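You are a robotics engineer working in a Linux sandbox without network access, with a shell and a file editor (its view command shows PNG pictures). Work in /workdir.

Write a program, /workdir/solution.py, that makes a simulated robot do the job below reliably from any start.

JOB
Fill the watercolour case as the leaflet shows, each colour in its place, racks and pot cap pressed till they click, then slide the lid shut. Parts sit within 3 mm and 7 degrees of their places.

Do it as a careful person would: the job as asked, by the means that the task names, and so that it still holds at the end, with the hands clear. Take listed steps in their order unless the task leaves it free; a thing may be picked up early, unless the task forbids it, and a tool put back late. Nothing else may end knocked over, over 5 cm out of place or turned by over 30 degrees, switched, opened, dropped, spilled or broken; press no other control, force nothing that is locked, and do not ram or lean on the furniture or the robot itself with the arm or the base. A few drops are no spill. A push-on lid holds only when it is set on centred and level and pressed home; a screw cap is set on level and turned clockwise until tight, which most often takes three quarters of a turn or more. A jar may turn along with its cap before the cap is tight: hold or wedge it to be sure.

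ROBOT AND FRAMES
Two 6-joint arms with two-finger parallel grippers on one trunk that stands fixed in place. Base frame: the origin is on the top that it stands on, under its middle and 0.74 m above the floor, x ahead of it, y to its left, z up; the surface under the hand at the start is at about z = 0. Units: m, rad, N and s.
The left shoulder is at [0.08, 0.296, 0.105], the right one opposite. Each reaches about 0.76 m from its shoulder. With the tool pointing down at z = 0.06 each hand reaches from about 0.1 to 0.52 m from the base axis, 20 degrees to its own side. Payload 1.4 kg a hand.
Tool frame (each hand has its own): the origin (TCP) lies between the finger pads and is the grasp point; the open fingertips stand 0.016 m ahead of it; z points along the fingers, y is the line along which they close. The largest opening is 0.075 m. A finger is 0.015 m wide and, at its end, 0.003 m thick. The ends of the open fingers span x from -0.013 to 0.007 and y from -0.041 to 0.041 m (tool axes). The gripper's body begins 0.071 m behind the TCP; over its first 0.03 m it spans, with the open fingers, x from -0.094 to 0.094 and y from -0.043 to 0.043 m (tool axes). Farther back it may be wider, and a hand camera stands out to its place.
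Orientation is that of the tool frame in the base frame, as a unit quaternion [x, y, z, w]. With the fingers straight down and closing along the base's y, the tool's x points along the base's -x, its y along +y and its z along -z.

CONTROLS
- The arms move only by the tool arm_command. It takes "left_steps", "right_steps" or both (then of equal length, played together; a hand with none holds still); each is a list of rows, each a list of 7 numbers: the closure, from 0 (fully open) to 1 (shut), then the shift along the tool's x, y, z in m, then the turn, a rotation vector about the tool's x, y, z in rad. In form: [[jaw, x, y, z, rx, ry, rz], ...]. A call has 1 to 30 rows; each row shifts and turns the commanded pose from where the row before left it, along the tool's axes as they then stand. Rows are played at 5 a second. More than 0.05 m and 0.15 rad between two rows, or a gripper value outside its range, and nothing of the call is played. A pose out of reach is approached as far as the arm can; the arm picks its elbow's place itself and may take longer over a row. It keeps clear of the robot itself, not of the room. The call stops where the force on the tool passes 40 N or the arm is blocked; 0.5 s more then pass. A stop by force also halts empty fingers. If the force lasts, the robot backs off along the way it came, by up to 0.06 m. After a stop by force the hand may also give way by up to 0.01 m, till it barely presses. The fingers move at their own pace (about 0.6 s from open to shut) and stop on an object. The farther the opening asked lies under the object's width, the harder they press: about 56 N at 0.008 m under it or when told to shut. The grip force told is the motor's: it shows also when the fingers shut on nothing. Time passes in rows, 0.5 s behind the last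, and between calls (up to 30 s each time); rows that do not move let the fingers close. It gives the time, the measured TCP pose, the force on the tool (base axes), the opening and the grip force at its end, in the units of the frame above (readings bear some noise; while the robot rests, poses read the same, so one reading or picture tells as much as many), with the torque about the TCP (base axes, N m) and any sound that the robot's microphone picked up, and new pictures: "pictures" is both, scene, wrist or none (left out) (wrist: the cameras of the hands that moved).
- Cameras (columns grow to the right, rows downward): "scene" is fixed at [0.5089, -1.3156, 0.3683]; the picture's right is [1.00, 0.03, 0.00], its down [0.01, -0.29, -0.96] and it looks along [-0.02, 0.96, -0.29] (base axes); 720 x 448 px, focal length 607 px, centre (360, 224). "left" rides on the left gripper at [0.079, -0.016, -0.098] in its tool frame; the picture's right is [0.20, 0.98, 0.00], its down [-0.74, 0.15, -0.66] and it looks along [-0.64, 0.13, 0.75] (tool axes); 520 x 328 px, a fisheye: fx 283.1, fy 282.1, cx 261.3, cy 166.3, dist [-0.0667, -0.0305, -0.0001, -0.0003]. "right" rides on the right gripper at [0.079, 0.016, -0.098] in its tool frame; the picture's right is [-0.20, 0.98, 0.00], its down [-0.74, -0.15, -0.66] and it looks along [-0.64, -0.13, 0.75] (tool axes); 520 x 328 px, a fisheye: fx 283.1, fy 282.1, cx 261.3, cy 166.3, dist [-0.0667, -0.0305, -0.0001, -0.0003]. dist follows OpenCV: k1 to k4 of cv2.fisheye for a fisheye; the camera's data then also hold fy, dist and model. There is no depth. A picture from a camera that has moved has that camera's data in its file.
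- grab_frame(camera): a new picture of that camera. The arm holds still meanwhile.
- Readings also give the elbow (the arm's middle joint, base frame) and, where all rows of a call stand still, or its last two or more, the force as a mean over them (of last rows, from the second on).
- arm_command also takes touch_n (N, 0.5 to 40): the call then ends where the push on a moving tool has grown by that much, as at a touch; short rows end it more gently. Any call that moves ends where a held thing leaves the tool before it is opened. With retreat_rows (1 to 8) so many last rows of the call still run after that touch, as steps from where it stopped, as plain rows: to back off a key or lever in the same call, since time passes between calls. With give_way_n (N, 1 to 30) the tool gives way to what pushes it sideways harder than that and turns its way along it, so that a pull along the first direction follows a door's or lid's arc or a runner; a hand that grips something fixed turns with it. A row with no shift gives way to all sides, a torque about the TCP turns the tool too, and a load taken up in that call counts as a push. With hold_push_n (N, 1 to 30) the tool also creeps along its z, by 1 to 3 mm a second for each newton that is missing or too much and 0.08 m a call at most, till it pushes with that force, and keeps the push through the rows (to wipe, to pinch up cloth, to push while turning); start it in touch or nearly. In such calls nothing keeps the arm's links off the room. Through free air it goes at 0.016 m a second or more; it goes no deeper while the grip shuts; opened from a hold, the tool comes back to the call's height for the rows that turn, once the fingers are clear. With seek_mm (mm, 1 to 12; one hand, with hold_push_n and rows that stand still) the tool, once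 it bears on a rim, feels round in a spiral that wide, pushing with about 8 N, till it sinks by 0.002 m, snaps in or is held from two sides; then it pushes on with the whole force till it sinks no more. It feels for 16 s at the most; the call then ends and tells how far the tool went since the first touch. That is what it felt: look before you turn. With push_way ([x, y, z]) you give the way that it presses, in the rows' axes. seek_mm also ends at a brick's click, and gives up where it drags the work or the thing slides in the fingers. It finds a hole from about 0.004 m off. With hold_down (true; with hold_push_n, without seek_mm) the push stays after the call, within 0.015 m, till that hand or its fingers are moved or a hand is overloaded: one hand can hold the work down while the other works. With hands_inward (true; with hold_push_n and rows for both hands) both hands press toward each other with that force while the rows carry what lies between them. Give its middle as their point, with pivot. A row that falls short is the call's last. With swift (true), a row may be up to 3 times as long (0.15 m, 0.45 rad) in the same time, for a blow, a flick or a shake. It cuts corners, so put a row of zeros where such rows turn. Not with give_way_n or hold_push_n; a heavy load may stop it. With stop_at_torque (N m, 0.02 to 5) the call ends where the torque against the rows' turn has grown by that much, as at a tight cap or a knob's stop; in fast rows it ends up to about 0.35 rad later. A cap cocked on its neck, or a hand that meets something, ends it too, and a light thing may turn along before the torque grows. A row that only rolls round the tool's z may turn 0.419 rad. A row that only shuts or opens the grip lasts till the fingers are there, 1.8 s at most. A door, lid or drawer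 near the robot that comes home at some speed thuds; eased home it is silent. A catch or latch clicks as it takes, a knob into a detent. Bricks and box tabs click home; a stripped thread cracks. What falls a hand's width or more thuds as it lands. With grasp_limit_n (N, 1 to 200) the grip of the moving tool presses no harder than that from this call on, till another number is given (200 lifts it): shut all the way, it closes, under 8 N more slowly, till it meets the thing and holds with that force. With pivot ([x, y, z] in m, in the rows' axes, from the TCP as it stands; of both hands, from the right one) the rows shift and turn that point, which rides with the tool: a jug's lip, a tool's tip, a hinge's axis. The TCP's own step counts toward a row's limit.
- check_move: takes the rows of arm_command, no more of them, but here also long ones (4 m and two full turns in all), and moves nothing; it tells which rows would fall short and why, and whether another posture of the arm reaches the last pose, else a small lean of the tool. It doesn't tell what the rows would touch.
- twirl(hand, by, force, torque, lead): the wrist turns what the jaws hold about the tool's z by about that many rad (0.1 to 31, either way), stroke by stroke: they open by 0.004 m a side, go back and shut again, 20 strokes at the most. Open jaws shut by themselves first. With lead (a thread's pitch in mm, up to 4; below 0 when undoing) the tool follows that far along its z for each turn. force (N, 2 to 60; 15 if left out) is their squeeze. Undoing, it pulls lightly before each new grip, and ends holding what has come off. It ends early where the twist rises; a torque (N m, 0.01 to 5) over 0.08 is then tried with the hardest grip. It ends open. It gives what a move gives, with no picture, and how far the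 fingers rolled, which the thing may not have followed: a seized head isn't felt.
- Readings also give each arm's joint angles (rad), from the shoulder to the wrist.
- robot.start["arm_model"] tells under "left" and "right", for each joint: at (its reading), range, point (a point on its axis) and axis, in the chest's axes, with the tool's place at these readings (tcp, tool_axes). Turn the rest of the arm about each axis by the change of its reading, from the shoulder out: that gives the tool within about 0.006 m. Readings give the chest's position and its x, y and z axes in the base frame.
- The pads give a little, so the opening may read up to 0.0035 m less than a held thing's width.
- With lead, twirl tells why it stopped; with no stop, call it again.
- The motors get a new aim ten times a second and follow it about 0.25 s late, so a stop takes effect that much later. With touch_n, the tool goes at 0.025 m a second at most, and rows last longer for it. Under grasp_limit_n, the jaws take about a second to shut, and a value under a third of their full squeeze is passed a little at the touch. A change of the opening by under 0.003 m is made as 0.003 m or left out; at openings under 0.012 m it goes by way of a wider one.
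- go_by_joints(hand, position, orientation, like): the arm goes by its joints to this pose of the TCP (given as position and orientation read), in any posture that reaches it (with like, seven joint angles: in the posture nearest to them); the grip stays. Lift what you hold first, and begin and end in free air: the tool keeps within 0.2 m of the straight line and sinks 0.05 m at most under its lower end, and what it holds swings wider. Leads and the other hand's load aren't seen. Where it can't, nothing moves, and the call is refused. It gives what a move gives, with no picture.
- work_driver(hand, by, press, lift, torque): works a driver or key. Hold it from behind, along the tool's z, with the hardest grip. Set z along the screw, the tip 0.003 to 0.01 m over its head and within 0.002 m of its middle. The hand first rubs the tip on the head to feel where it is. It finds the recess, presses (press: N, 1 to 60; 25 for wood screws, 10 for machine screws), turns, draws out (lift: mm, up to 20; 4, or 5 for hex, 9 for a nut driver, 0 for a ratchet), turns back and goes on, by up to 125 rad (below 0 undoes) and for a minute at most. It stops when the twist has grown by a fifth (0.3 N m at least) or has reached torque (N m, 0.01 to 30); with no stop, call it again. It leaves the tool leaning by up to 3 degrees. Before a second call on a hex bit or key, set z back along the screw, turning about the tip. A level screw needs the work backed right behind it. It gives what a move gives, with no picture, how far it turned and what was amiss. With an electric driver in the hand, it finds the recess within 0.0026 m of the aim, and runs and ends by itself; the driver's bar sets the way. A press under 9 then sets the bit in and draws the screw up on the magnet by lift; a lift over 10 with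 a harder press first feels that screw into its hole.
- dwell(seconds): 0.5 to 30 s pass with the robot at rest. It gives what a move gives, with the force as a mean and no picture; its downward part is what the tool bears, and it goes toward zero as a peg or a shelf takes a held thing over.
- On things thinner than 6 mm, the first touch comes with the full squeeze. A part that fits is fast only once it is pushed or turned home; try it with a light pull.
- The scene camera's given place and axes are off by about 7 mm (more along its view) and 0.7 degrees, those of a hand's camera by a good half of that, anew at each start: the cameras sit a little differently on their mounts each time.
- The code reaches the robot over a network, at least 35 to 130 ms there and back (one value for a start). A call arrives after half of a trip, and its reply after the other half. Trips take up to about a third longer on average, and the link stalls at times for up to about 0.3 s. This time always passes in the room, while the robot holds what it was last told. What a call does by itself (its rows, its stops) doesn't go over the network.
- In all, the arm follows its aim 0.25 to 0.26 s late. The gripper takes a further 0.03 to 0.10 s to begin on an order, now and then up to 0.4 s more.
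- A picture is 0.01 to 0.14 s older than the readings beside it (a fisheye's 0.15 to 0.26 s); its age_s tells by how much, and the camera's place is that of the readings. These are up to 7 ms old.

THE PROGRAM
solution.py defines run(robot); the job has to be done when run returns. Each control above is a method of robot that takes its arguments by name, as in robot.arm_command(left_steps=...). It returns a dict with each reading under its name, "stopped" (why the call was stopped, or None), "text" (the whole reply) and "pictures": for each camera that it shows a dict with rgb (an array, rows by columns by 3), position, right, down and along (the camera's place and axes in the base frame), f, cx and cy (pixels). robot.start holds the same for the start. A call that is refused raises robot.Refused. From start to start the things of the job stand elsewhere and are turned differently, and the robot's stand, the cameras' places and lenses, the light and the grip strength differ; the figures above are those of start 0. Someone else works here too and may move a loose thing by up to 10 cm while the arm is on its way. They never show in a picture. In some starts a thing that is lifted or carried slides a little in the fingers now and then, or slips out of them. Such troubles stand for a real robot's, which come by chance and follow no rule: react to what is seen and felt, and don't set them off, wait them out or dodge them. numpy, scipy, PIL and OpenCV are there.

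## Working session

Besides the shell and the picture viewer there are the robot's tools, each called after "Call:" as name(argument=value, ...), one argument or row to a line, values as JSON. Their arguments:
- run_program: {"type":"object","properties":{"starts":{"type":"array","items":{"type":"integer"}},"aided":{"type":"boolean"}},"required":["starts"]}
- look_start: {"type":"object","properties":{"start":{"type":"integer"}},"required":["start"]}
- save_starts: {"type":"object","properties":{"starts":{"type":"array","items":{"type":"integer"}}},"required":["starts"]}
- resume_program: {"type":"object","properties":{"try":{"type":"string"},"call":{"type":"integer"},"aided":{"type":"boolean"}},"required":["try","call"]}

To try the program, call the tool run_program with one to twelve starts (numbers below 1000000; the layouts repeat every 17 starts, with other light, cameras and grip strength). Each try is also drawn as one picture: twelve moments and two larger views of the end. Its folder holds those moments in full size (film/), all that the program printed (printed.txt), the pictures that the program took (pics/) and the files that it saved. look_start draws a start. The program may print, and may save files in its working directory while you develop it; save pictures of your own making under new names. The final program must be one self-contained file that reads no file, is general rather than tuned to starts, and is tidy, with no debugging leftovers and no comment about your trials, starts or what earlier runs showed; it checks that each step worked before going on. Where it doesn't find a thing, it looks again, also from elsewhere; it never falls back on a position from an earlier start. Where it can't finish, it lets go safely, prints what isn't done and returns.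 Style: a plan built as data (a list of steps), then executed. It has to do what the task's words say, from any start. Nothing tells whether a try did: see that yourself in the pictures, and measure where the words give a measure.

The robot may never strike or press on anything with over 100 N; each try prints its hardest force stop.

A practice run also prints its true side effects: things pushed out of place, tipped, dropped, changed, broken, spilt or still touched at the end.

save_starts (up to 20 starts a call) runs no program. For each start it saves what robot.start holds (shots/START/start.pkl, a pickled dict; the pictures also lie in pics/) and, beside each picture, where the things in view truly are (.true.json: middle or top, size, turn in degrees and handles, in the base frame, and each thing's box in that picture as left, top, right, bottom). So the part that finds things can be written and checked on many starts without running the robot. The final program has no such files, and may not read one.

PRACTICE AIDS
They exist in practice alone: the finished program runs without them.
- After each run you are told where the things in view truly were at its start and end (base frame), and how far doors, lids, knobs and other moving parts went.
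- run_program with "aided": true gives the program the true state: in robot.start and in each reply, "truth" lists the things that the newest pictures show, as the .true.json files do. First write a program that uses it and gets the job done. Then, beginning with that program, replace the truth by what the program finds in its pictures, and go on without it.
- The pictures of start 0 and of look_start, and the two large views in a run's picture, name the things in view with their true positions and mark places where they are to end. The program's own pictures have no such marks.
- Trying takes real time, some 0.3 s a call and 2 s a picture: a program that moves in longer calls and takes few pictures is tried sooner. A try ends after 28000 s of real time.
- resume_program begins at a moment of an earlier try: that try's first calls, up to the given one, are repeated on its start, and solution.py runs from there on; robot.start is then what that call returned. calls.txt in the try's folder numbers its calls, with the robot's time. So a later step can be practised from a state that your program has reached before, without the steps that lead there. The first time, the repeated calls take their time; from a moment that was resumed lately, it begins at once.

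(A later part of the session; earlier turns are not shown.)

```bash
cd /workdir && cat src/k_handler.py
```

```text
# ---------------------------------------------------------------- handling things on the bench

GRIP_FORCES = {"pan": 56, "rack": 56, "well": 20, "pot": 20, "cap": 20, "brush": 25, "lid": 56, "case": 56, "board": 56}
HELD_DOUBT = np.diag([0.001, 0.0007, 0.0005, 0.01, 0.015, 0.01]) ** 2
SLIP_DOUBT = np.diag([0.0025, 0.001, 0.004, 0.02, 0.15, 0.02]) ** 2
NO_FORCE = np.zeros(3)


def close_fit(view, kind, wire, T, doubt, reaches, **options):
    """A fit in one close picture."""
    noise = depth_noise(view, kind, T)
    found = fit(view, wire, T, doubt + noise, reaches, paint_at(view, kind, T), **options)
    found.T = nudge(T, doubt @ np.linalg.solve(doubt + noise, between(T, found.T)))
    return found


class Handler:
    """Finds, takes, puts down and drags things, with one arm at a time while the other is parked."""

    def __init__(self, robot):
        self.robot, self.arms = robot, [Arm(robot, "left"), Arm(robot, "right")]
        self.room, self.busy = None, self.arms[0]
        self.hands = []     # the arms that are near enough to the bench to be of use
        self.home = None    # where the board with the lid stood

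    def use(self, arm):
        if self.busy is not arm:
            self.room.travel(self.busy, self.room.parked(self.busy))
            self.busy = arm

    def go(self, arm, tool):
        """Travel to a pose of the tool and take a picture there."""
        self.use(arm)
        self.room.travel(arm, arm.reach(tool[None])[0], still=2)
        return self.room.look(arm)

    def draw_back(self, arm):
        arm.glide(hover(arm.tool, 0.015), hover(arm.tool), still=2)
        return self.room.look(arm)

    def look_round(self, arm, point, views):
        """A picture of a point from another side than the views have it from; None if the arm has no such pose."""
        room = self.room
        tools = pose(point) @ rot_z(heading(point - arm.root)) @ SLANTS @ shift(z=-0.085)
        rays = unit(apply(tools, arm.mount[:3, 3]) - point)
        apart = np.min([np.full(len(rays), 0.5)] + [norm(rays - unit(view.eye - point)) for view in views], 0)
        q = inverse(arm.root, tools)
        able = (arm.slack(q) > 0.05) & (rays[:, 2] > 0.6)
        able[able] = room.clearance(arm, q[able], arm.gap) > 0.012
        worths = apart + 0.8 * rays[:, 2] - 0.06 * np.abs(q - arm.q).max(1)
        return self.go(arm, tools[able][worths[able].argmax()]) if able.any() else None

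    def aligned(self, views):
        """Views of the case, shifted so that they agree on its place."""
        views = [copy(view) for view in views]
        for view, case in zip(views, [self.spot_case(view, 0.014) for view in views]):
            view.T = self.room.case.T @ inv(case) @ view.T
        return views

    def look_into_case(self):
        """Aligned views of both halves of the case, each from two sides."""
        views = []
        for point in apply(self.room.case.T, MM * np.array([[-60, 0, 25], [55, 0, 25]])):
            arm, own = min(self.hands, key=lambda arm: abs(norm(point - arm.root) - 0.3) - 0.15 * (arm is self.busy)), []
            for _ in range(2):
                own += filter(None, [self.look_round(arm, point, own)])
            views += own
        return self.aligned(views)

    def survey(self):
        """Find the bench with the scene camera, then all that is on it with the hands' cameras."""
        view = View(self.robot.grab_frame(camera="scene")["pictures"]["scene"])
        view.balance(grey_gain(view.rgb, ~view.blocked))
        view.blocked |= view.cover_balls(np.vstack([arm.balls() for arm in self.arms] + [MAST_BALLS]))
        for arm in self.arms:
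            arm.sync()
        bench = find_bench(view)
        if bench is None:
            for arm in self.arms:
                arm.follow([moved(arm, arm.q, 0.06 * UP)])
            raise Trouble("the leaflet and the boards were not found")
        room = self.room = Room(self.arms, bench)
        points = bench_points(room)

        def away(arm):
            return norm(arm.root[:2] - apply(bench, (-0.25, 0, 0))[:2])

        main, second = sorted(self.arms, key=away)
        self.busy, hands = second, [main, second][:1 + (away(second) < 0.6)]
        self.use(main)
        views = scan(room, main, points, 5, (0, FULL_GAP, 0.03))
        if second in hands:
            self.use(second)
            own, others = (norm(points[:, :2] - arm.root[:2]) for arm in (second, main))
            views += scan(room, second, points[own < np.clip(others + 0.15, 0.35, away(second) + 0.05)], 14, (0, FULL_GAP, 0.03))
        calibrate(room, views)
        find_parts(room, views, points)
        self.hands, self.home = hands, room.boards[1].T

    def search(self, middle=None):
        """Look anew at all that lies round a point, or on the whole bench."""
        room, views = self.room, []

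        def within(points, radius):
            return norm(points[..., :2] - (points if middle is None else middle)[..., :2]) < radius

        points = bench_points(room)
        points = points[within(points, 0.24)]
        reaches = np.array([norm(points[:, :2] - arm.root[:2]) - 0.12 * (arm is self.busy) for arm in self.hands])
        for arm in sorted(self.hands, key=lambda arm: arm is not self.busy):
            own = points[reaches.argmin(0) == self.hands.index(arm)]
            if len(own) > 8:
                self.use(arm)
                views += scan(room, arm, own, 4)
        if within(room.case.middle, 0.17):
            room.put_case(relocate(room, room.case, views))
        for board in room.boards:
            if board.drags and within(board.middle, 0.17):
                board.T = relocate(room, board, views)
        held = [arm.held for arm in self.arms]
        room.parts = [part for part in room.parts if part.seat is not None or part in held or not within(part.middle, 0.17)]
        known = len(room.parts)
        find_parts(room, views, points, self.look_into_case() if within(room.case.middle, 0.22) else [])
        note("search", len(views), "views; found", [(p.colour or p.kind.name, round(p.score, 2)) for p in room.parts[known:]], len(room.parts))

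    def recover(self, everywhere):
        """After a trouble: get the hand clear, look anew round it or everywhere, and put down what it holds."""
        room, arm = self.room, self.busy
        if not self.hands:
            return
        if not arm.synced:
            arm.sync()
        part, middle = arm.held, arm.tool[:3, 3]
        room.mishaps.append(arm.tool)
        if part is not None and (part.seat is not None or arm.empty):
            arm.held = None
            room.parts = [other for other in room.parts if other is not part or part.seat is not None]
        if arm.held is None and arm.gap > arm.opening + 0.002:
            arm.grip(min(arm.gap + 0.01, FULL_GAP))
        way = room.way_out(arm, arm.q, np.clip(0.09 - middle[2], 0.01, 0.06))
        arm.follow([moved(arm, arm.q, share * way) for share in np.linspace(0.2, 1, 5)], 0.012)
        self.search(None if everywhere else middle)
        for arm in self.hands:
            if arm.held is not None:
                self.put_away(arm)

    def spot(self, part, view, reach=0.01, height=0.0015):
        """Fit a thing that should lie at rest in a picture; height is the doubt in that."""
        kind, room = part.kind, self.room
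        if part is room.case:
            return self.spot_case(view)
        view = view.without([apply(other.T, other.kind.corners) for other in room.parts
                             if other is not part and other.seat is not None and other.kind is PAN_KIND])
        size = kind.half.max()
        T = sweep(view, kind.wire, part.T, reach, 0 if kind.round and part.T[2, 2] > 0.9 else reach / 3 / size / DEG, size)
        guesses = [T]
        for grow in (0.003, -0.003) * (reach > 0.005 and part.seat is None):
            rest = room.settled(kind, levelled(T), grow)
            if all(norm(between(guess, rest)[3:]) > 0.08 for guess in guesses):
                guesses.append(rest)
        fits = [close_fit(view, kind, kind.wire, guess, np.diag([0.003, 0.003, height, lean, lean, 0.05]) ** 2, (6, 4, 2.5))
                for guess in guesses for lean in [0.004 + 0.1 * norm(between(guess, levelled(guess))[3:])]]
        found = max(fits, key=lambda found: found.score + 0.03 * (found is fits[0]))
        note("spot", kind.name, part.colour, ["%.2f" % f.score for f in fits], between(part.T, found.T), "tilt %.0f" % (tilt_of(found.T) / DEG))
        if found.score < (0.4 if reach > 0.005 else 0.22):
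            room.phantoms.append((kind, part.middle))
            raise Trouble(f"the {kind.name} is not where it was")
        part.T = found.T
        if kind is PAN_KIND and reach > 0.005 and part.T[2, 2] > 0.7 and (tone := top_tone(view, kind, part.T)) is not None:
            part.paints.append(tone)
            room.name_paints()
            likeliest = min(PAINTS, key=lambda name: unlike(tone, PAINTS[name]))
            note("  colour", part.colour, likeliest, "%.1f" % unlike(tone, PAINTS[likeliest]), tone)
            if part.colour != likeliest and (part.colour is None or unlike(tone, PAINTS[part.colour]) > 15):
                room.phantoms.append((kind, part.middle))
                raise Trouble(f"the pan is not {part.colour}")
        return part.T

    def spot_held(self, arm, view):
        """Fit the held part in a picture; it counts as having slipped only if that fits clearly better."""
        kind, T, turn = arm.held.kind, view.tool @ arm.hold, both_parts(view.tool)
        wire = kind.wire if T[2, 3] > MM * CASE_HEIGHT else kind.upper_wire
        fits = [close_fit(view, kind, wire, T, turn @ doubt @ turn.T, reaches, hidden=self.room.behind_walls,
                          blocked=view.off_lens if kind is PAN_KIND else None)
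                for doubt, reaches in ((HELD_DOUBT, (5, 3, 2)), (SLIP_DOUBT, (6, 4, 3, 2)), (SLIP_DOUBT, (20, 12, 8, 5, 3, 2)))]
        found = max(fits, key=lambda found: found.score + 0.06 * (found is fits[0]))
        note("held", ["%.2f" % f.score for f in fits], found.count, between(arm.hold, inv(view.tool) @ found.T), "gap %.1f" % (arm.gap / MM))
        if arm.empty:
            raise Trouble(f"the {kind.name} slipped out of the fingers")
        if found.score > 0.3:
            arm.hold = inv(view.tool) @ found.T
        arm.held.T = view.tool @ arm.hold

    def spot_case(self, view, reach=0.01):
        """The case's pose as a picture has it, if that is within reach of the last one."""
        room = self.room
        racks = [part for part in room.parts if part.kind is RACK_KIND and part.seat is not None]
        view = view.without([apply(part.T, part.kind.corners) for part in room.parts
                             if part not in racks and (part.kind is not LID_KIND or part.seat is not None)])

        def wire(eye, up):
            tops = np.vstack([RACK_TOP[:0]] + [RACK_TOP + np.r_[rack.seat[:3, 3], 0, 0, 0, 0] for rack in racks])
            return np.vstack([case_wire(eye), tops[~behind(tops[:, :3], eye, CASE_WALLS)]])

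        fits = [fit(view, wire, T, (0.003, 0.003, 0.003, 0.01, 0.01, 0.02), (6, 4, 2.5))
                for T in (room.case.T, sweep(view, wire, room.case.T, reach, 300 * reach, 0.1))]
        found = fits[fits[1].score > fits[0].score + 0.03]
        note("case %.2f n %d" % (found.score, found.count), between(room.case.T, found.T))
        if found.score < 0.45:
            raise Trouble("the case is not where it was")
        room.put_case(found.T)
        return found.T

    def feel(self, arm, part, grasp):
        """Touch the ground on both sides of a small part, which tells its height better than pictures; False if it can't."""
        room, tips = self.room, np.vstack([TIP + (0, side * (grasp.opening / 2 + 0.001), 0) for side in (1, -1)])
        if part.kind in LARGE_KINDS:
            return False

        def heights(tool):
            return np.array([(apply(tool, tips)[:, 2] - room.support(apply(tool, tips), grow)).min() for grow in (0.003, -0.003)])

        wanted, rest = part.T @ grasp.T, room.settled(part.kind, levelled(part.T))
        error = part.middle[2] - apply(rest, part.kind.middle)[2]
        if abs(error) > 0.012 or heights(wanted)[1] - error > 0.016:
            return False
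        floor = shift(z=error - heights(wanted)[1]) @ wanted
        arm.glide(hover(wanted, 0.012), shift(z=0.006) @ floor, still=2)
        step = np.clip(14 * arm.give(UP), 0.003, 0.014)
        for depth in np.arange(step - 0.006, step + 0.0075, step):
            before = apply(arm.tool, PAD)[2]
            arm.glide(shift(z=-depth) @ floor, still=2)
            if before - apply(arm.tool, PAD)[2] < 0.7 * step:
                break
        felt = min(heights(arm.tool), key=lambda height: abs(height - error))
        note("feel: seen %.1f felt" % (error / MM), heights(arm.tool) / MM, arm.force, "step %.0f depth %.0f" % (step / MM, depth / MM))
        if abs(felt - error) > 0.007:
            return False
        ray = unit(part.middle - apply(hover(wanted), arm.mount[:3, 3]))
        part.T = pose((felt - error) * ray / ray[2]) @ part.T
        return True

    def approach(self, part, move):
        """Bring the open hand over a thing and look at it; False if the move then turns out not to suit."""
        arm, room, colour = move.arm, self.room, part.colour
        equal = inv(part.T) @ move.start
        part.T, arm.opening = move.start, move.grasp.opening
        if part.seat is not None:
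            part.seat = part.seat @ equal
        view = self.go(arm, hover(part.T @ move.grasp.T))
        if part.kind is not BOARD_KIND:
            self.spot(part, view, height=0.004)
        if part.kind in LARGE_KINDS:
            return norm(between(move.start, part.T)[3:]) < 0.22
        rim = apply(room.case.T, CASE_RIM + MM * CASE_HEIGHT * UP)
        if norm(rim - part.middle).min() < 0.1 and view.sees(view.project(rim)).mean() > 0.3:
            self.spot_case(view)
        seen = shift(z=apply(move.start, part.kind.middle)[2] - part.middle[2]) @ part.T
        gap = room.clearance(arm, arm.reach((seen @ move.grasp.T)[None]), arm.opening, None, room.boxes([part]))[0]
        if gap > -0.0015 and part.colour == colour and norm(between(move.start, seen)[3:]) < 0.22:
            return True
        note("replan gap %.1f" % (gap / MM), between(move.start, seen))
        part.T = seen
        return False

    def descend(self, part, move):
        """Lower the open fingers to a thing that they have approached, and look at it from there."""
        arm, grasp = move.arm, move.grasp
        felt = self.feel(arm, part, grasp)
        if not felt:
            arm.glide(hover(part.T @ grasp.T, 0.015), part.T @ grasp.T, still=2)
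        if part.kind not in (CASE_KIND, BOARD_KIND, BRUSH_KIND):
            self.spot(part, self.room.look(arm), 0.004, 0.0004 if felt else 0.0015)

    def seize(self, part, move):
        """Shut the fingers across a thing; gives its pose in the tool frame."""
        arm, grasp, kind = move.arm, move.grasp, part.kind
        self.descend(part, move)
        wanted, allowed = part.T @ grasp.T, np.array([0.002, 0.003, 0.001]) * (3 if kind in LARGE_KINDS else 1.5 if kind.round else 1)
        for attempt in range(5):
            note("miss", arm.miss(wanted) / MM)
            if np.any(np.abs(arm.miss(wanted)) > allowed):
                arm.glide(*[hover(wanted, 0.01)] * (attempt > 0), wanted, pace=0.008, still=2)
            if arm.settle(wanted, allowed * (1 + attempt / 3)):
                break
        else:
            raise Trouble(f"the hand did not get to the {kind.name}")
        arm.grip(0, grasp_limit_n=GRIP_FORCES[kind.name])
        miss = arm.miss(wanted)
        note("gap %.1f" % (arm.gap / MM), arm.reply[arm.name + "_grip_force"], miss / MM)
        if not -0.005 < arm.gap - grasp.width < 0.003:
            self.room.phantoms.append((kind, part.middle))
            raise Trouble(f"the {kind.name} was not gripped")
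        return pose(-miss * (1, 0, 1)) @ inv(grasp.shut)

    def pinch(self, part, move):
        """Hook a cup by its near rim, tip it till its wall lies along the fingers and shut them; gives its pose in the tool frame."""
        arm, grasp, kind = move.arm, move.grasp, part.kind
        tall, tilt, end = 2 * kind.half[2], tilt_of(grasp.T @ DOWN), yaw_of(grasp.shut @ DOWN)
        self.descend(part, move)

        def tool(back, height):
            return part.T @ astride(kind, back, height, tilt, arm.opening, end)

        def creep(goal, way):
            """Slide the lower fingertip over the ground till it is so far back from where the wall was; gives how far it is."""
            for back in goal + way * np.arange(0, 0.01, 0.0015):
                arm.glide(tool(back, -0.003), pace=0.003, forces=(-1.2 * UP,), still=2)
                back = -arm.miss(tool(0, 0)) @ (tool(0, 0)[:3, :3].T @ part.T[:3, 1])
                note("creep %.1f %.1f" % (goal / MM, back / MM), arm.miss(tool(0, 0)) @ (tool(0, 0)[:3, :3].T @ part.T[:3, :3]) / MM, "gap %.1f" % (arm.gap / MM), truth(kind.name))
                if way * (goal - back) < 0.001:
                    break
            return back

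        arm.glide(tool(0.005, 0.007), pace=0.006, still=2)
        arm.settle(tool(0.005, 0.007), (0.0012, 0.003, 0.003))
        arm.glide(tool(0.005, -0.002), pace=0.004, forces=(NO_FORCE, -UP))
        creep(0, -1)
        arm.opening = (tall - 0.003) * np.sin(tilt) + 0.0025
        start = creep(-0.003, -1)
        creep(start + 0.3 * tall, 1)
        arm.opening -= 0.0035
        creep(start + 0.56 * tall, 1)
        arm.grip(0, grasp_limit_n=GRIP_FORCES[kind.name])
        note("pinch gap %.1f" % (arm.gap / MM), truth(kind.name))
        return inv(grasp.shut)

    def take(self, part, move):
        arm = move.arm
        arm.hold, arm.held, arm.grasp = (self.pinch if move.grasp.by_rim else self.seize)(part, move), part, move.grasp
        arm.glide(hover(arm.tool), pace=0.02, still=2)
        if arm.empty:
            raise Trouble(f"the {part.kind.name} did not come along")

    def let_go(self, arm, opening):
        arm.push(NO_FORCE, still=1)
        arm.held.T, arm.held = arm.tool @ arm.hold, None
        arm.grip(opening)

    def put(self, part, move):
        arm = move.arm
        self.spot_held(arm, self.go(arm, hover(move.end @ inv(arm.hold))))
        wanted = move.end @ inv(arm.hold)
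        arm.glide(hover(wanted, 0.012), shift(z=0.002) @ wanted, still=0)
        arm.glide(shift(z=-0.003) @ wanted, pace=0.003, forces=(NO_FORCE, -1.5 * UP))
        note("put", between(wanted, arm.tool))
        self.let_go(arm, move.grasp.opening)
        part.T = self.room.settled(part.kind, levelled(part.T))
        self.spot(part, self.draw_back(arm), 0.014)

    def put_away(self, arm):
        """Stand what an arm holds on a free place."""
        move = first_move(self.room, [arm], arm.held, None)
        if move is None:
            raise Trouble(f"there is no place to put the {arm.held.kind.name}")
        note("== put away", "tilt %.0f" % (tilt_of(move.end @ inv(arm.hold) @ DOWN) / DEG), "lean %.0f" % (tilt_of(move.end) / DEG))
        self.put(arm.held, move)

    def slide(self, part, path, pull):
        """Take hold of the case, its lid or a board and slide it as far along a path as an arm can, against a friction of pull N."""
        move, path = farthest_move(self.room, self.hands, part, path)
        note("== slide", part.kind.name, move.arm.name, len(path))
        self.approach(part, move)
        arm, hold = move.arm, self.seize(part, move)
        tools = (path @ inv(path[0]) @ arm.tool @ hold if part.kind is LID_KIND else path) @ inv(hold)
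        arm.glide(*tools[1:], forces=pull * unit(np.diff(apply(tools, PAD), axis=0) * (1, 1, 0)))
        note("slid", between(tools[-1], arm.tool), arm.force)
        arm.push(NO_FORCE, still=1)
        arm.grip(move.grasp.opening)
        return arm.tool @ hold

    def drag(self, drag):
        """Press the shut fingers on a thing and draw it along."""
        arm, part, room = drag.arm, drag.part, self.room
        tip, before = fingertip(drag.tool), part.T
        spot = apply(inv(before) @ drag.tool, tip)
        note("== drag", part.colour or part.kind.name, "gain %.1f" % drag.gain, spot / MM, drag.way / MM, "tilt %.0f" % (tilt_of(drag.tool @ DOWN) / DEG))
        arm.opening, part.drags = 0, part.drags + 1
        self.spot(part, self.go(arm, hover(drag.tool)), height=0.004)
        touch = pose(apply(part.T, spot) - apply(before, spot)) @ drag.tool
        press = -(3 + 0.6 * part.kind.weight) * UP
        pull = press + 0.5 * (part.kind.weight - press[2]) * unit(drag.way)
        arm.glide(hover(touch, 0.012), shift(z=0.002) @ touch, pace=0.008, still=0)
        arm.glide(shift(z=-0.002) @ touch, pace=0.002, forces=(NO_FORCE, press), point=tip)
        start = apply(arm.tool, tip)
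        note("touch", between(touch, arm.tool), arm.force)
        arm.glide(pose(drag.way - 0.002 * UP) @ touch, pace=0.008, forces=(pull,), point=tip)
        way = (apply(arm.tool, tip) - start) * (1, 1, 0)
        note("drawn", way / MM, between(pose(drag.way) @ touch, arm.tool), arm.force)
        arm.push(NO_FORCE, still=1)
        part.T = room.settled(part.kind, levelled(dragged(part, start, way)))
        self.spot(part, self.draw_back(arm), 0.018, 0.004)

    def make_room(self, for_board):
        """Drag the case by a wall to where the lid can be slid in, if need be out of the board's way; gives the arms that can do that."""
        room = self.room
        toward = unit(min(((arm.root - self.home[:3, 3]) * (1, 1, 0) for arm in self.hands), key=norm))
        swept = [(pose(way * toward) @ self.home, *BOARD_KIND.boxes[0]) for way in (0, 0.1)]

        def cost_of(places):
            in_the_way = ramp(room.plan_gap(places, CASE_RIM, swept), 0.01, -0.03)
            return np.min([entry_costs(arm, places) for arm in self.hands], 0) + 8 * in_the_way * for_board

        def fitters(place, spare=0):
            arm = min(self.hands, key=lambda arm: entry_costs(arm, place))
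            return [arm] if lid_fits(room, arm, place, spare) else []

        for _ in range(6):
            path = case_path(room, cost_of, fitters)
            if path is None:
                return fitters(room.case.T)
            room.put_case(self.slide(room.case, path, 5.5))
            self.spot_case(self.draw_back(self.busy))
        raise Trouble("the case would not go where it is wanted")

    def move_board(self, board, path):
        """Slide the lid's board by a brush rest, and look where it and the lid have got to."""
        board.drags += 1
        before, board.T = board.T, level(self.slide(board, path, 3.5))
        for part in self.room.parts:
            if part.seat is None and Part(BOARD_KIND, before).covers(part):
                part.T = board.T @ inv(before) @ part.T
            elif part.seat is None and Part(BOARD_KIND, before).covers(part, 0.025):
                part.T = self.room.settled(part.kind, levelled(part.T))
        self.draw_back(self.busy)
        self.search(board.middle)
        note("BOARD", between(self.home, board.T))

    def bring_nearer(self, part):
        """Drag a part, or the board under the lid or in front of a cup, to where it is easier to take; False if that can't be done."""
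        room, board, cup = self.room, self.room.boards[1], part.kind in (WELL_KIND, POT_KIND)

        def cost_of(poses):
            return remoteness(room, self.hands, part.kind, poses)

        if (cup or part.kind is LID_KIND) and board.drags < 3 and board.covers(part, 0.04 * cup) and cost_of(part.T) > 2:
            if cup:
                self.make_room(True)
            path = board_path(room, board, lambda poses: cost_of(poses @ inv(board.T) @ part.T))
            if path is not None:
                self.move_board(board, path)
                return True
        if part.drags > 4 or cup or part.kind is BRUSH_KIND or room.case.covers(part):
            return False
        drag = best_drag(room, self.hands, part, lambda poses: cost_of(poses) + 0.8 * uneven(room, part.kind, poses) * (part.kind is not LID_KIND))
        if drag is not None:
            self.drag(drag)
        return drag is not None
```

```bash
cd /workdir && cat src/l_worker.py src/m_plan.py
```

```text
# ---------------------------------------------------------------- the steps of the job

NUDGE_HEIGHT = 0.030
# For a part in its seat: the least share of its edges that show, and how far beside and over the seat it may seem, in mm.
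SEATED = {"pan": (0.4, 2, 3.2), "rack": (0.65, 1.5, 2.5), "well": (0.75, 1.6, 2.5), "pot": (0.5, 1.6, 2.5),
          "cap": (0.4, 2.2, 4), "brush": (0.3, 5, 8)}


@dataclass
class Step:
    name: str
    action: object          # the Worker's method that does the step
    kind: Kind = None
    way: object = None      # the Worker's method that leads the part in
    seat: tuple = None      # in the case, in mm
    rim: float = 0.0        # how far over the seat the edge lies that the part has to pass, in mm
    colour: str = None

    @property
    def T(self):
        return pose(MM * np.array(self.seat))


def entries(step):
    """The ways to lead a pan into its seat with one corner first, each as poses in the case, and their worth.

    The tilted part comes down beside its place till it touches, sweeps level till its low corner
    meets the seat's corner, and sinks. The last pose is the one that the corner then has.
    """
    half, dip = step.kind.half, min(step.rim + 0.3, 3.8)
    ways, worths = [], []
    for x, y, offset in zip(*combinations((1, -1), (1, -1), (-7.5, -5, -2.5))):
        corner, side = half * (x, y, 0), unit(np.array([x, y, 0]))
        drop = 0.54 * MM * dip * np.cross(UP, corner / half ** 2)
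        stations = ((offset, 22, 1), (offset, 4, 1), (offset, -dip - 2, 1), (2, -dip - 2, 1), (7, -dip - 3.5, 1),
                    (5.5, -dip - 5.5, 1), (1, -dip - 5, 0), (0, -dip, 1))
        ways.append([step.T @ pose(corner + MM * (a * side + (step.rim + z) * UP)) @ rot(lean * drop) @ pose(-corner)
                     for a, z, lean in stations])
        worths.append(-0.0008 * offset)
    return np.array(ways), np.array(worths)


class Worker(Handler):
    def __init__(self, robot):
        super().__init__(robot)
        self.done = {}      # by the name of each step that is done, the part that it seated
        self.due = 0        # how many clicks should have been heard
        self.misfits = []   # the steps whose part seemed to sit well and yet didn't click

    @property
    def clicks(self):
        return sum(arm.clicks for arm in self.arms)

    def look_over(self, step):
        self.survey()

    def part_for(self, step):
        """The loose part that a step needs; a pan whose paint doesn't show will do till that is seen."""
        for last_look in (False, True):
            parts = [part for part in self.room.parts if part.kind is step.kind and part.seat is None and part.colour in (step.colour, None)]
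            if parts:
                return min(parts, key=lambda part: (part.colour != step.colour, norm(part.middle - (self.room.case.T @ step.T)[:3, 3])))
            if last_look:
                raise Trouble(f"the {step.name} was not found")
            self.search()

    def install(self, step):
        """Bring a part to its seat, by way of drags and regrasps where needed."""
        room = self.room
        self.press_home()
        for _ in range(12):
            part, seat, fitters = self.part_for(step), None, self.hands
            if part.colour == step.colour:
                if part.kind is LID_KIND:
                    fitters = self.make_room(room.boards[1].drags > 0 or remoteness(room, self.hands, LID_KIND, part.T) > AWKWARD)
                    if not fitters:
                        raise Trouble("there is no room for the lid")
                elif step.name not in self.misfits and (seat := self.seat_under(part, step)) is not None:
                    return self.fix(part, seat)
                seat = room.case.T @ step.T
            move = first_move(room, self.hands, part, seat, fitters)
            if (move is None or move.cost > AWKWARD) and self.bring_nearer(part):
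                continue
            if move is None:
                raise Trouble(f"the {step.name} is out of reach")
            note("==", step.name, move.arm.name, move.last, "cost %.1f r %.2f" % (move.cost, norm(part.middle - move.arm.root * (1, 1, 0))),
                 "tilt %.0f>%.0f" % (tilt_of(move.start @ move.grasp.T @ DOWN) / DEG, tilt_of(move.end @ move.grasp.shut @ DOWN) / DEG),
                 "w %.0f c %.1f" % (move.grasp.width / MM, move.grasp.cost))
            if not self.approach(part, move):
                continue
            self.take(part, move)
            if move.last:
                return self.insert(move.arm, step, inv(seat) @ move.end)
            if move.grasp.by_rim:
                self.put_away(move.arm)
            else:
                self.put(part, move)
        raise Trouble(f"the {step.name} could not be brought home")

    def seat_under(self, part, step):
        """Of a step's equal seats, the one that a part was found in; None if it lies elsewhere."""
        kind, found = part.kind, inv(self.room.case.T) @ part.T
        seat = min(step.T @ kind.symmetry, key=lambda seat: norm(between(seat, found)[3:]))
        outside = box_distance(apply(inv(seat) @ found, kind.rim) - kind.middle, -kind.half, kind.half).max()
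        return seat if norm(between(seat, found)[3:]) < 0.3 and outside < MM * SEATED[kind.name][2] else None

    def fix(self, part, seat):
        part.seat = seat
        self.room.put_case(self.room.case.T)
        self.due += part.kind in CLICKING_KINDS
        return part

    def insert(self, arm, step, equal):
        """Lead a held part into its seat, turned by one of its symmetries, and look from more sides till it is seen to sit there."""
        room, part = self.room, arm.held
        step.way(self, arm, step, equal, self.go(arm, hover(room.case.T @ step.T @ equal @ inv(arm.hold))))
        views = [self.draw_back(arm)]
        if part.kind is LID_KIND:
            return part
        for _ in range(3):
            views += filter(None, [self.look_round(arm, part.middle, views)])
            if self.sits(part.kind, step.T @ equal, self.aligned(views)):
                return self.fix(part, step.T @ equal)
        room.parts.remove(part)
        raise Trouble(f"the {step.name} is not to be seen in its seat")

    def sits(self, kind, seat, views):
        """Whether aligned views show a part in a seat: from each side its top must seem to lie where it should."""
        wanted, (least, beside, over) = self.room.case.T @ seat, SEATED[kind.name]
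        rows, shifts, scores = [np.diag([0.3, 0.3, 0.1])], [np.zeros(3)], []
        for view in views:
            found = fit(view, kind.upper_wire, wanted, (0.003, 0.003, 0.0002, 0.005, 0.005, 0.03), (10, 7, 4, 3, 2),
                        paint_at(view, kind, wanted), hidden=self.room.behind_walls)
            if found.count >= 12:
                ray = apply(wanted, kind.middle + kind.half * UP) - view.eye
                rows.append(found.score * np.c_[np.eye(2), -ray[:2] / ray[2]])
                shifts.append(found.score * (found.T - wanted)[:2, 3])
                scores.append(found.score)
        off = np.linalg.lstsq(np.vstack(rows), np.concatenate(shifts), rcond=None)[0] / MM
        note("SITS", kind.name, np.round(scores, 2).tolist(), off, truth(kind.name, apply(seat, kind.middle) / MM))
        return len(scores) > 0 and np.mean(scores) > least and norm(off[:2]) < beside and off[2] < over

    def seated_off(self, arm, step, equal, case):
        """By a picture, the nudge from a seat to the held part."""
        view = self.room.look(arm)
        self.spot_held(arm, view)
        with suppress(Trouble):
            case = self.spot_case(view, 0.003)
        off = between(np.eye(4), inv(case @ step.T) @ view.tool @ arm.hold @ inv(equal))
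        note("OFF", off, arm.force, truth(step.kind.name, np.array(step.seat) + step.kind.middle / MM))
        return off

    def corner_in(self, arm, step, equal, view):
        """Draw a rack's low corner over the floor till it catches in the corner of its shallow recess, and lay the rack flat."""
        y = -np.sign(step.seat[1])
        for x in (1, -1) * 3:
            self.spot_held(arm, view)
            case = self.spot_case(view)
            seat, corner = case @ step.T, step.kind.half * (x, y, 0)

            def lead(station, lean, *forces, **options):
                """Bring the corner to a station, in mm toward the recess's corner, with forces that way."""
                T = pose(corner + MM * np.multiply(station, (x, y, 1))) @ rot(lean * DEG * np.array([-8 * y, 4 * x, 0])) @ pose(-corner)
                arm.glide(seat @ T @ equal @ inv(arm.hold), point=apply(arm.hold @ inv(equal), corner),
                          forces=np.multiply(forces or [NO_FORCE], (x, y, 1)) @ seat[:3, :3].T, **options)

            lead((-5, -7, 24), 1, still=0)
            lead((-5, -7, 6), 1, still=0)
            lead((-5, -7, 0), 1, NO_FORCE, (0, 0, -1), pace=0.003)
            lead((1, -6, 0), 1, (0.85, 0, -1), pace=0.002, still=0)
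            lead((1, 1, 0), 1, (0.85, 0.85, -1), pace=0.002)
            lead((0.5, 0.5, 0), 0, (0.25, 0.25, -1.4), pace=0.004, still=2)
            if np.abs(self.seated_off(arm, step, equal, case)[:2]).max() < 0.0013:
                return self.let_go(arm, arm.grasp.width + 0.011)
            view = self.draw_back(arm)
        raise Trouble(f"the {step.name} would not go in")

    def tilt_in(self, arm, step, equal, view):
        """Lead a pan into its cell with one corner first."""
        room, part, tried = self.room, arm.held, np.zeros(12)
        for attempt in range(4):
            self.spot_held(arm, view)
            case = self.spot_case(view)
            ways, worths = entries(step)
            ways = case @ ways @ equal @ inv(arm.hold)
            load = np.c_[apply(arm.hold, part.kind.rim), np.zeros(len(part.kind.rim))]
            boxes = [box for box in room.boxes([part]) if (box[0][2, 3] + MM * box[2][2]) > MM * (step.seat[2] + step.rim + 1.5)]
            q = inverse(arm.root, ways)
            gaps = [room.clearance(arm, q[:, [0, 1, 2, -1]], arm.gap, None, boxes).min(1) + 0.002,
                    room.low_gap(placed(ways[:, :3], load), boxes).min(1) - 0.0015]
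            gaps = np.where(arm.slack(q).min(1) > 0.01, np.min(gaps, 0), -1)
            best = (np.minimum(gaps, 0.004) + 0.1 * gaps + worths - 0.0015 * tried).argmax()
            note("ways", best, "%.1f" % (gaps[best] / MM))
            if gaps[best] < -0.002:
                break
            way = ways[best, :-1]
            tried[best - best % 3:][:3] += 1
            arm.glide(*way[:2], still=0)
            arm.glide(way[2], pace=0.006)
            arm.glide(*shift(z=between(way[2], arm.tool)[2] + 0.0003) @ way[3:5], pace=0.005)
            arm.glide(*way[5:], pace=0.008, still=2)
            off = self.seated_off(arm, step, equal, case)
            if norm(off[:2]) < 0.002 and off[2] < 0.004 + 0.001 * attempt:
                return self.let_go(arm, arm.grasp.width + 0.011)
            view = self.draw_back(arm)
        raise Trouble(f"the {step.name} would not go in")

    def nudge_in(self, arm, step, equal, view):
        """Set a round part down a little beside its seat, where it tips in, and sweep it home with one finger."""
        room, opening = self.room, arm.grasp.width + 0.008
        self.spot_held(arm, view)
        case = self.spot_case(view)
        tool = case @ step.T @ equal @ arm.grasp.shut
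        bottom = tool @ arm.hold
        lowest = np.r_[bottom[:2, 3], apply(bottom, step.kind.rim)[:, 2].min()]
        down = pose(apply(case @ step.T, MM * step.rim * UP) - lowest) @ tool
        level_with = shift(z=apply(case, NUDGE_HEIGHT * UP)[2] - apply(down, TIP)[:, 2].min()) @ down
        sweeps = np.array([[pose(a * sign * tool[:3, 1]) @ T for a, T in ((-0.003, down), (-0.003, level_with), (0.0085, level_with))]
                           for sign in (1, -1)])
        boxes = room.boxes([arm.held] + [part for part in room.parts if part.kind is POT_KIND and step.kind is CAP_KIND])
        gaps = room.clearance(arm, inverse(arm.root, sweeps), opening, None, boxes).min(1)
        note("sweeps", gaps / MM)
        down, start, end = sweeps[gaps.argmax()]
        arm.glide(hover(down, 0.025), shift(z=0.008) @ down, shift(z=-0.003) @ down, pace=0.008, still=2)
        note("down", between(down, arm.tool), truth(step.kind.name, np.array(step.seat) + step.kind.middle / MM))
        self.let_go(arm, opening)
        note("open", truth(step.kind.name, np.array(step.seat) + step.kind.middle / MM))
        arm.glide(start, end, shift(z=0.003) @ level_with, pace=0.005)

    def lay_in(self, arm, step, equal, view):
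        """Lower the brush past the end wall, line it up in its forks, push it up to that wall and lay it down."""
        forks = MM * np.array([[-69, 0, 0], [68, 0, 0]])
        self.spot_held(arm, view)
        seat = self.spot_case(view) @ step.T

        def tools(*stations):
            return [seat @ shift(MM * x, 0, MM * z) @ equal @ inv(arm.hold) for x, z in stations]

        arm.glide(*tools((10, 33), (10, 15)), still=2)
        for attempt in range(8):
            seat = self.spot_case(self.room.look(arm)) @ step.T
            arm.glide(*tools((6, 12), (3, 7), (0, 3)), pace=0.006, still=2)
            off = apply(inv(seat) @ arm.tool @ arm.hold @ inv(equal), forks) - forks
            note("lay", off.ravel() / MM, truth("brush", step.seat), arm.force)
            if np.abs(off[:, 1]).max() < 0.0015 + 0.0002 * attempt:
                break
            arm.glide(shift(z=0.01) @ arm.tool, still=2)
        else:
            raise Trouble("the brush would not line up with its forks")
        arm.glide(*tools((-12, 3), (-11, 0)), pace=0.006)
        self.let_go(arm, arm.grasp.width + 0.008)

    def press(self, part):
        """Press on a seated part with the shut fingers, harder and harder, till it clicks."""
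        room, options, clicks = self.room, [], self.clicks
        point = apply(part.T, MM * np.array([CELL_PITCH / 2 * (part.kind is RACK_KIND), 0, 0]))
        point[2] = room.support(point[None], 0.004)[0]
        for arm in self.hands:
            tools = pose(point) @ rot_z(heading(point - arm.root)) @ SLANTS
            tools = tools @ pose(-fingertip(tools))
            costs = tool_costs(room, arm, shift(z=0.003) @ tools, 0, room.furniture())
            options.append((costs.min() + 0.5 * (arm is not self.busy), arm, inv(room.case.T) @ tools[costs.argmin()]))
        _, arm, touch = min(options, key=lambda option: option[0])
        arm.opening = 0
        touch = self.spot_case(self.go(arm, hover(room.case.T @ touch))) @ touch
        arm.glide(hover(touch, 0.012), shift(z=-0.001) @ touch)
        for force in (6, 12, 17, 22, 28):
            if self.clicks <= clicks:
                arm.push(-force * UP, pace=0.01, still=2)
                note("press", force, between(touch, arm.tool), arm.force, arm.reply.get("heard"))
        arm.push(NO_FORCE, pace=0.01)
        arm.glide(hover(touch), still=2)
        note("PRESSED", truth(part.kind.name, apply(part.seat, part.kind.middle) / MM))

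    def press_home(self):
        """Press the racks and the cap, the nearest first, while a click is due; False if it doesn't come."""
        parts = [part for part in self.room.parts if part.kind in CLICKING_KINDS and part.seat is not None]
        for part in sorted(parts, key=lambda part: norm(part.middle - self.busy.tool[:3, 3])):
            if self.clicks < self.due:
                self.press(part)
        heard, self.due = self.clicks >= self.due, min(self.clicks, self.due)
        return heard

    def click(self, step):
        """Press the part that was put in last; without a click it has to be put in anew."""
        if not self.press_home():
            name, part = self.done.popitem()
            part.seat = None
            self.misfits.append(name)
            raise Trouble("there was no click")

    def thread_in(self, arm, step, equal, view):
        """Feel one corner of the lid into its groove, swing the other in after it, and slide the lid half way."""
        room, lid = self.room, arm.held

        def tool_at(*station):
            return case @ lid_at(*station) @ inv(hold)

        def lead(*stations, forces=(NO_FORCE,), **options):
            """Lead the lid through stations with forces in the case's axes; gives where its corner is, as lid_at counts."""
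            arm.glide(*(tool_at(*station) for station in stations), point=apply(hold, LID_CORNER), forces=forces @ case[:3, :3].T, **options)
            corner = apply(inv(case) @ arm.tool @ hold, LID_CORNER) / MM - GROOVE[0] * UP
            note("lead", np.array(stations[-1][:3]), corner, truth("lid"), arm.force)
            return corner

        for _ in range(4):
            self.spot_held(arm, view)
            case, hold = room.case.T, arm.hold @ inv(equal)
            arm.glide(hover(tool_at(20)), pace=0.025, still=2)
            case = self.spot_case(room.look(arm))
            lead((116, LID[1], 22), pace=0.025, still=0)
            on_walls = lead((116, LID[1], 2, 0, 0, -2), forces=(NO_FORCE, -UP), pace=0.008, still=2)
            case = case @ shift(z=MM * (on_walls[2] + GROOVE[0] - CASE_HEIGHT))
            lead((116, LID[1], 18), (140, 56, 18, 8, 1))
            beside, bias = np.array([117, 60, 4.5, 8, 0.5]), np.zeros(5)
            for _ in range(4):
                miss = beside[:3] - lead(beside + bias + (4, -6, 6, 0, 0), beside + bias, pace=0.006)
                if np.abs(miss).max() < 1.2:
                    break
                bias[:3] += miss
            lead(bias + (117, 65, 4.5, 8, 0.5), forces=(NO_FORCE, (0, 1.5, 0)), pace=0.003)
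            lead(bias + (117, 66, -2, 8, 0.5), forces=((0, 1.5, 0), (0, 1.5, -1.2)), pace=0.001)
            lead(bias + (117, 69, 0, 3, 0.5), forces=((0, 1.5, -1),), pace=0.002)
            lead(bias + (114, 69, 0, 0, 0.3), forces=((0, 1, -0.5),), pace=0.001)
            x, y, z = lead(bias + (104, 69, 0, -1, 0.3), forces=((0, 1, -0.5),), pace=0.001)
            if x < 112 and abs(z) < 3:
                stations = [(ahead, y - 1, z + 0.5) for ahead in range(80, -41, -20)]
                able = arm.slack(inverse(arm.root, np.array([hover(tool_at(*station)) for station in stations]))) > 0.03
                x, y, z = lead(*stations[:max(1, np.cumprod(able).sum())], pace=0.01)
                rise = lead((x, y, z + 8), pace=0.004, still=2)[2] - lead((x, y, z - 2), pace=0.004, still=2)[2]
                note("RISE %.1f" % rise)
                if rise < 5:
                    lid.seat = lid_at(x) @ equal
                    return self.let_go(arm, arm.grasp.opening)
            lead((140, y - 2, z + 1), pace=0.008)
            view = self.draw_back(arm)
        raise Trouble("the lid would not enter its grooves")

    def shut(self, step):
        """Slide the lid along its grooves till a picture shows it home."""
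        room = self.room
        lid = next(part for part in room.parts if part.kind is LID_KIND)
        for _ in range(5):
            room.put_case(room.case.T)
            view = self.look_round(self.busy, lid.middle, []) or room.look(self.busy)
            seen = inv(self.spot_case(view)) @ self.spot(lid, view)
            short = seen[0, 3] - LID_SHUT[0, 3]
            note("LID", between(LID_SHUT, seen), truth("lid"))
            if abs(seen[1, 3]) > 0.005:
                raise Trouble("the lid is not in its grooves")
            lid.seat = shift(short) @ LID_SHUT @ rot_z(np.round(yaw_of(seen) / np.pi) * np.pi)
            if short < 0.0015:
                return lid
            room.put_case(room.case.T)
            path = shift(-np.linspace(0, short + 0.008, 3 + int(short / 0.012))) @ lid.seat
            end = inv(room.case.T) @ self.slide(lid, room.case.T @ path, 1.5)
            lid.seat[0, 3] = max(end[0, 3], LID_SHUT[0, 3])
            self.busy.glide(hover(self.busy.tool, 0.015), hover(self.busy.tool))
        raise Trouble("the lid would not shut")

    def tidy(self, step):
        """Slide the lid's board back to where it stood, if it was drawn up."""
        board = self.room.boards[1]
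        while board.drags and np.abs(between(board.T, self.home) / (0.022, 0.022, 1, 1, 1, 0.25)).max() > 1:
            if board.drags > 9:
                raise Trouble("the board could not be put back")
            self.move_board(board, slide(board.T, self.home))

    def rest(self, step):
        for arm in sorted(self.hands, key=lambda arm: arm is not self.busy):
            self.room.travel(arm, self.room.parked(arm))

    def give_up(self):
        """Put down what is held, if need be on what lies under it, and take the hands away."""
        with suppress(Exception):
            self.recover(everywhere=False)
        for arm in self.hands:
            if arm.held is not None:
                points = apply(arm.tool @ arm.hold, arm.held.kind.rim)
                with suppress(Exception):
                    arm.glide(shift(z=(self.room.support(points, 0) - points[:, 2]).max()) @ arm.tool, still=2)
                with suppress(Exception):
                    self.let_go(arm, arm.grasp.opening)
                    self.draw_back(arm)
        with suppress(Exception):
            self.rest(None)


# ---------------------------------------------------------------- the job, in the leaflet's order

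PLAN = [
    Step("look over the bench", Worker.look_over),
    Step("warm rack", Worker.install, RACK_KIND, Worker.corner_in, (*RACK_SEATS[0], 11), 2),
    Step("click the warm rack", Worker.click),
    Step("cool rack", Worker.install, RACK_KIND, Worker.corner_in, (*RACK_SEATS[1], 11), 2),
    Step("click the cool rack", Worker.click),
    *(Step(f"{colour} pan", Worker.install, PAN_KIND, Worker.tilt_in,
           (RACK_SEATS[k // 5][0] + CELL_PITCH * (k % 5 - 2), RACK_SEATS[k // 5][1], 14), 7, colour)
      for k, colour in enumerate(PAINTS)),
    Step("inner well", Worker.install, WELL_KIND, Worker.nudge_in, (*WELL_SEATS[0], 12.4), 6),
    Step("outer well", Worker.install, WELL_KIND, Worker.nudge_in, (*WELL_SEATS[1], 12.4), 6),
    Step("pot", Worker.install, POT_KIND, Worker.nudge_in, (*POT_SEAT, 12.4), 6),
    Step("pot cap", Worker.install, CAP_KIND, Worker.nudge_in, (*POT_SEAT, 29.4), 7),
    Step("click the pot cap", Worker.click),
    Step("brush", Worker.install, BRUSH_KIND, Worker.lay_in, (-41.3, 0, 31), 4),
    Step("lid", Worker.install, LID_KIND, Worker.thread_in, (CASE_LENGTH + LID[0], 0, CASE_HEIGHT)),
    Step("shut the lid", Worker.shut),
    Step("put the board back", Worker.tidy),
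    Step("take the hands away", Worker.rest),
]
TRIES = 8


def work(worker):
    """Do the first step that isn't done, over and over, till none is left or one has failed too often."""
    failures, troubled = Counter(), False
    while (steps := [step for step in PLAN if step.name not in worker.done]) and failures[steps[0].name] < TRIES:
        step = steps[0]
        try:
            if troubled:
                worker.recover(everywhere=failures[step.name] % 3 == 2)
            note("STEP", step.name, None if troubled else checkpoint(worker, "s%d" % PLAN.index(step)))
            worker.done[step.name], troubled = step.action(worker, step), False
        except Exception as trouble:
            note("EXC", "" if isinstance(trouble, Trouble) else traceback.format_exc(limit=-3))
            print(f"{step.name}: {trouble}")
            note("TROUBLE", step.name, trouble, checkpoint(worker, "t%d" % sum(failures.values())))
            failures[step.name] += 1
            troubled = True
    return steps


def run(robot):
    worker = Worker(robot)
    left = work(worker)
    if left:
        worker.give_up()
    print("Not done: " + ", ".join(step.name for step in left) if left else "The case is filled and shut.")
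```

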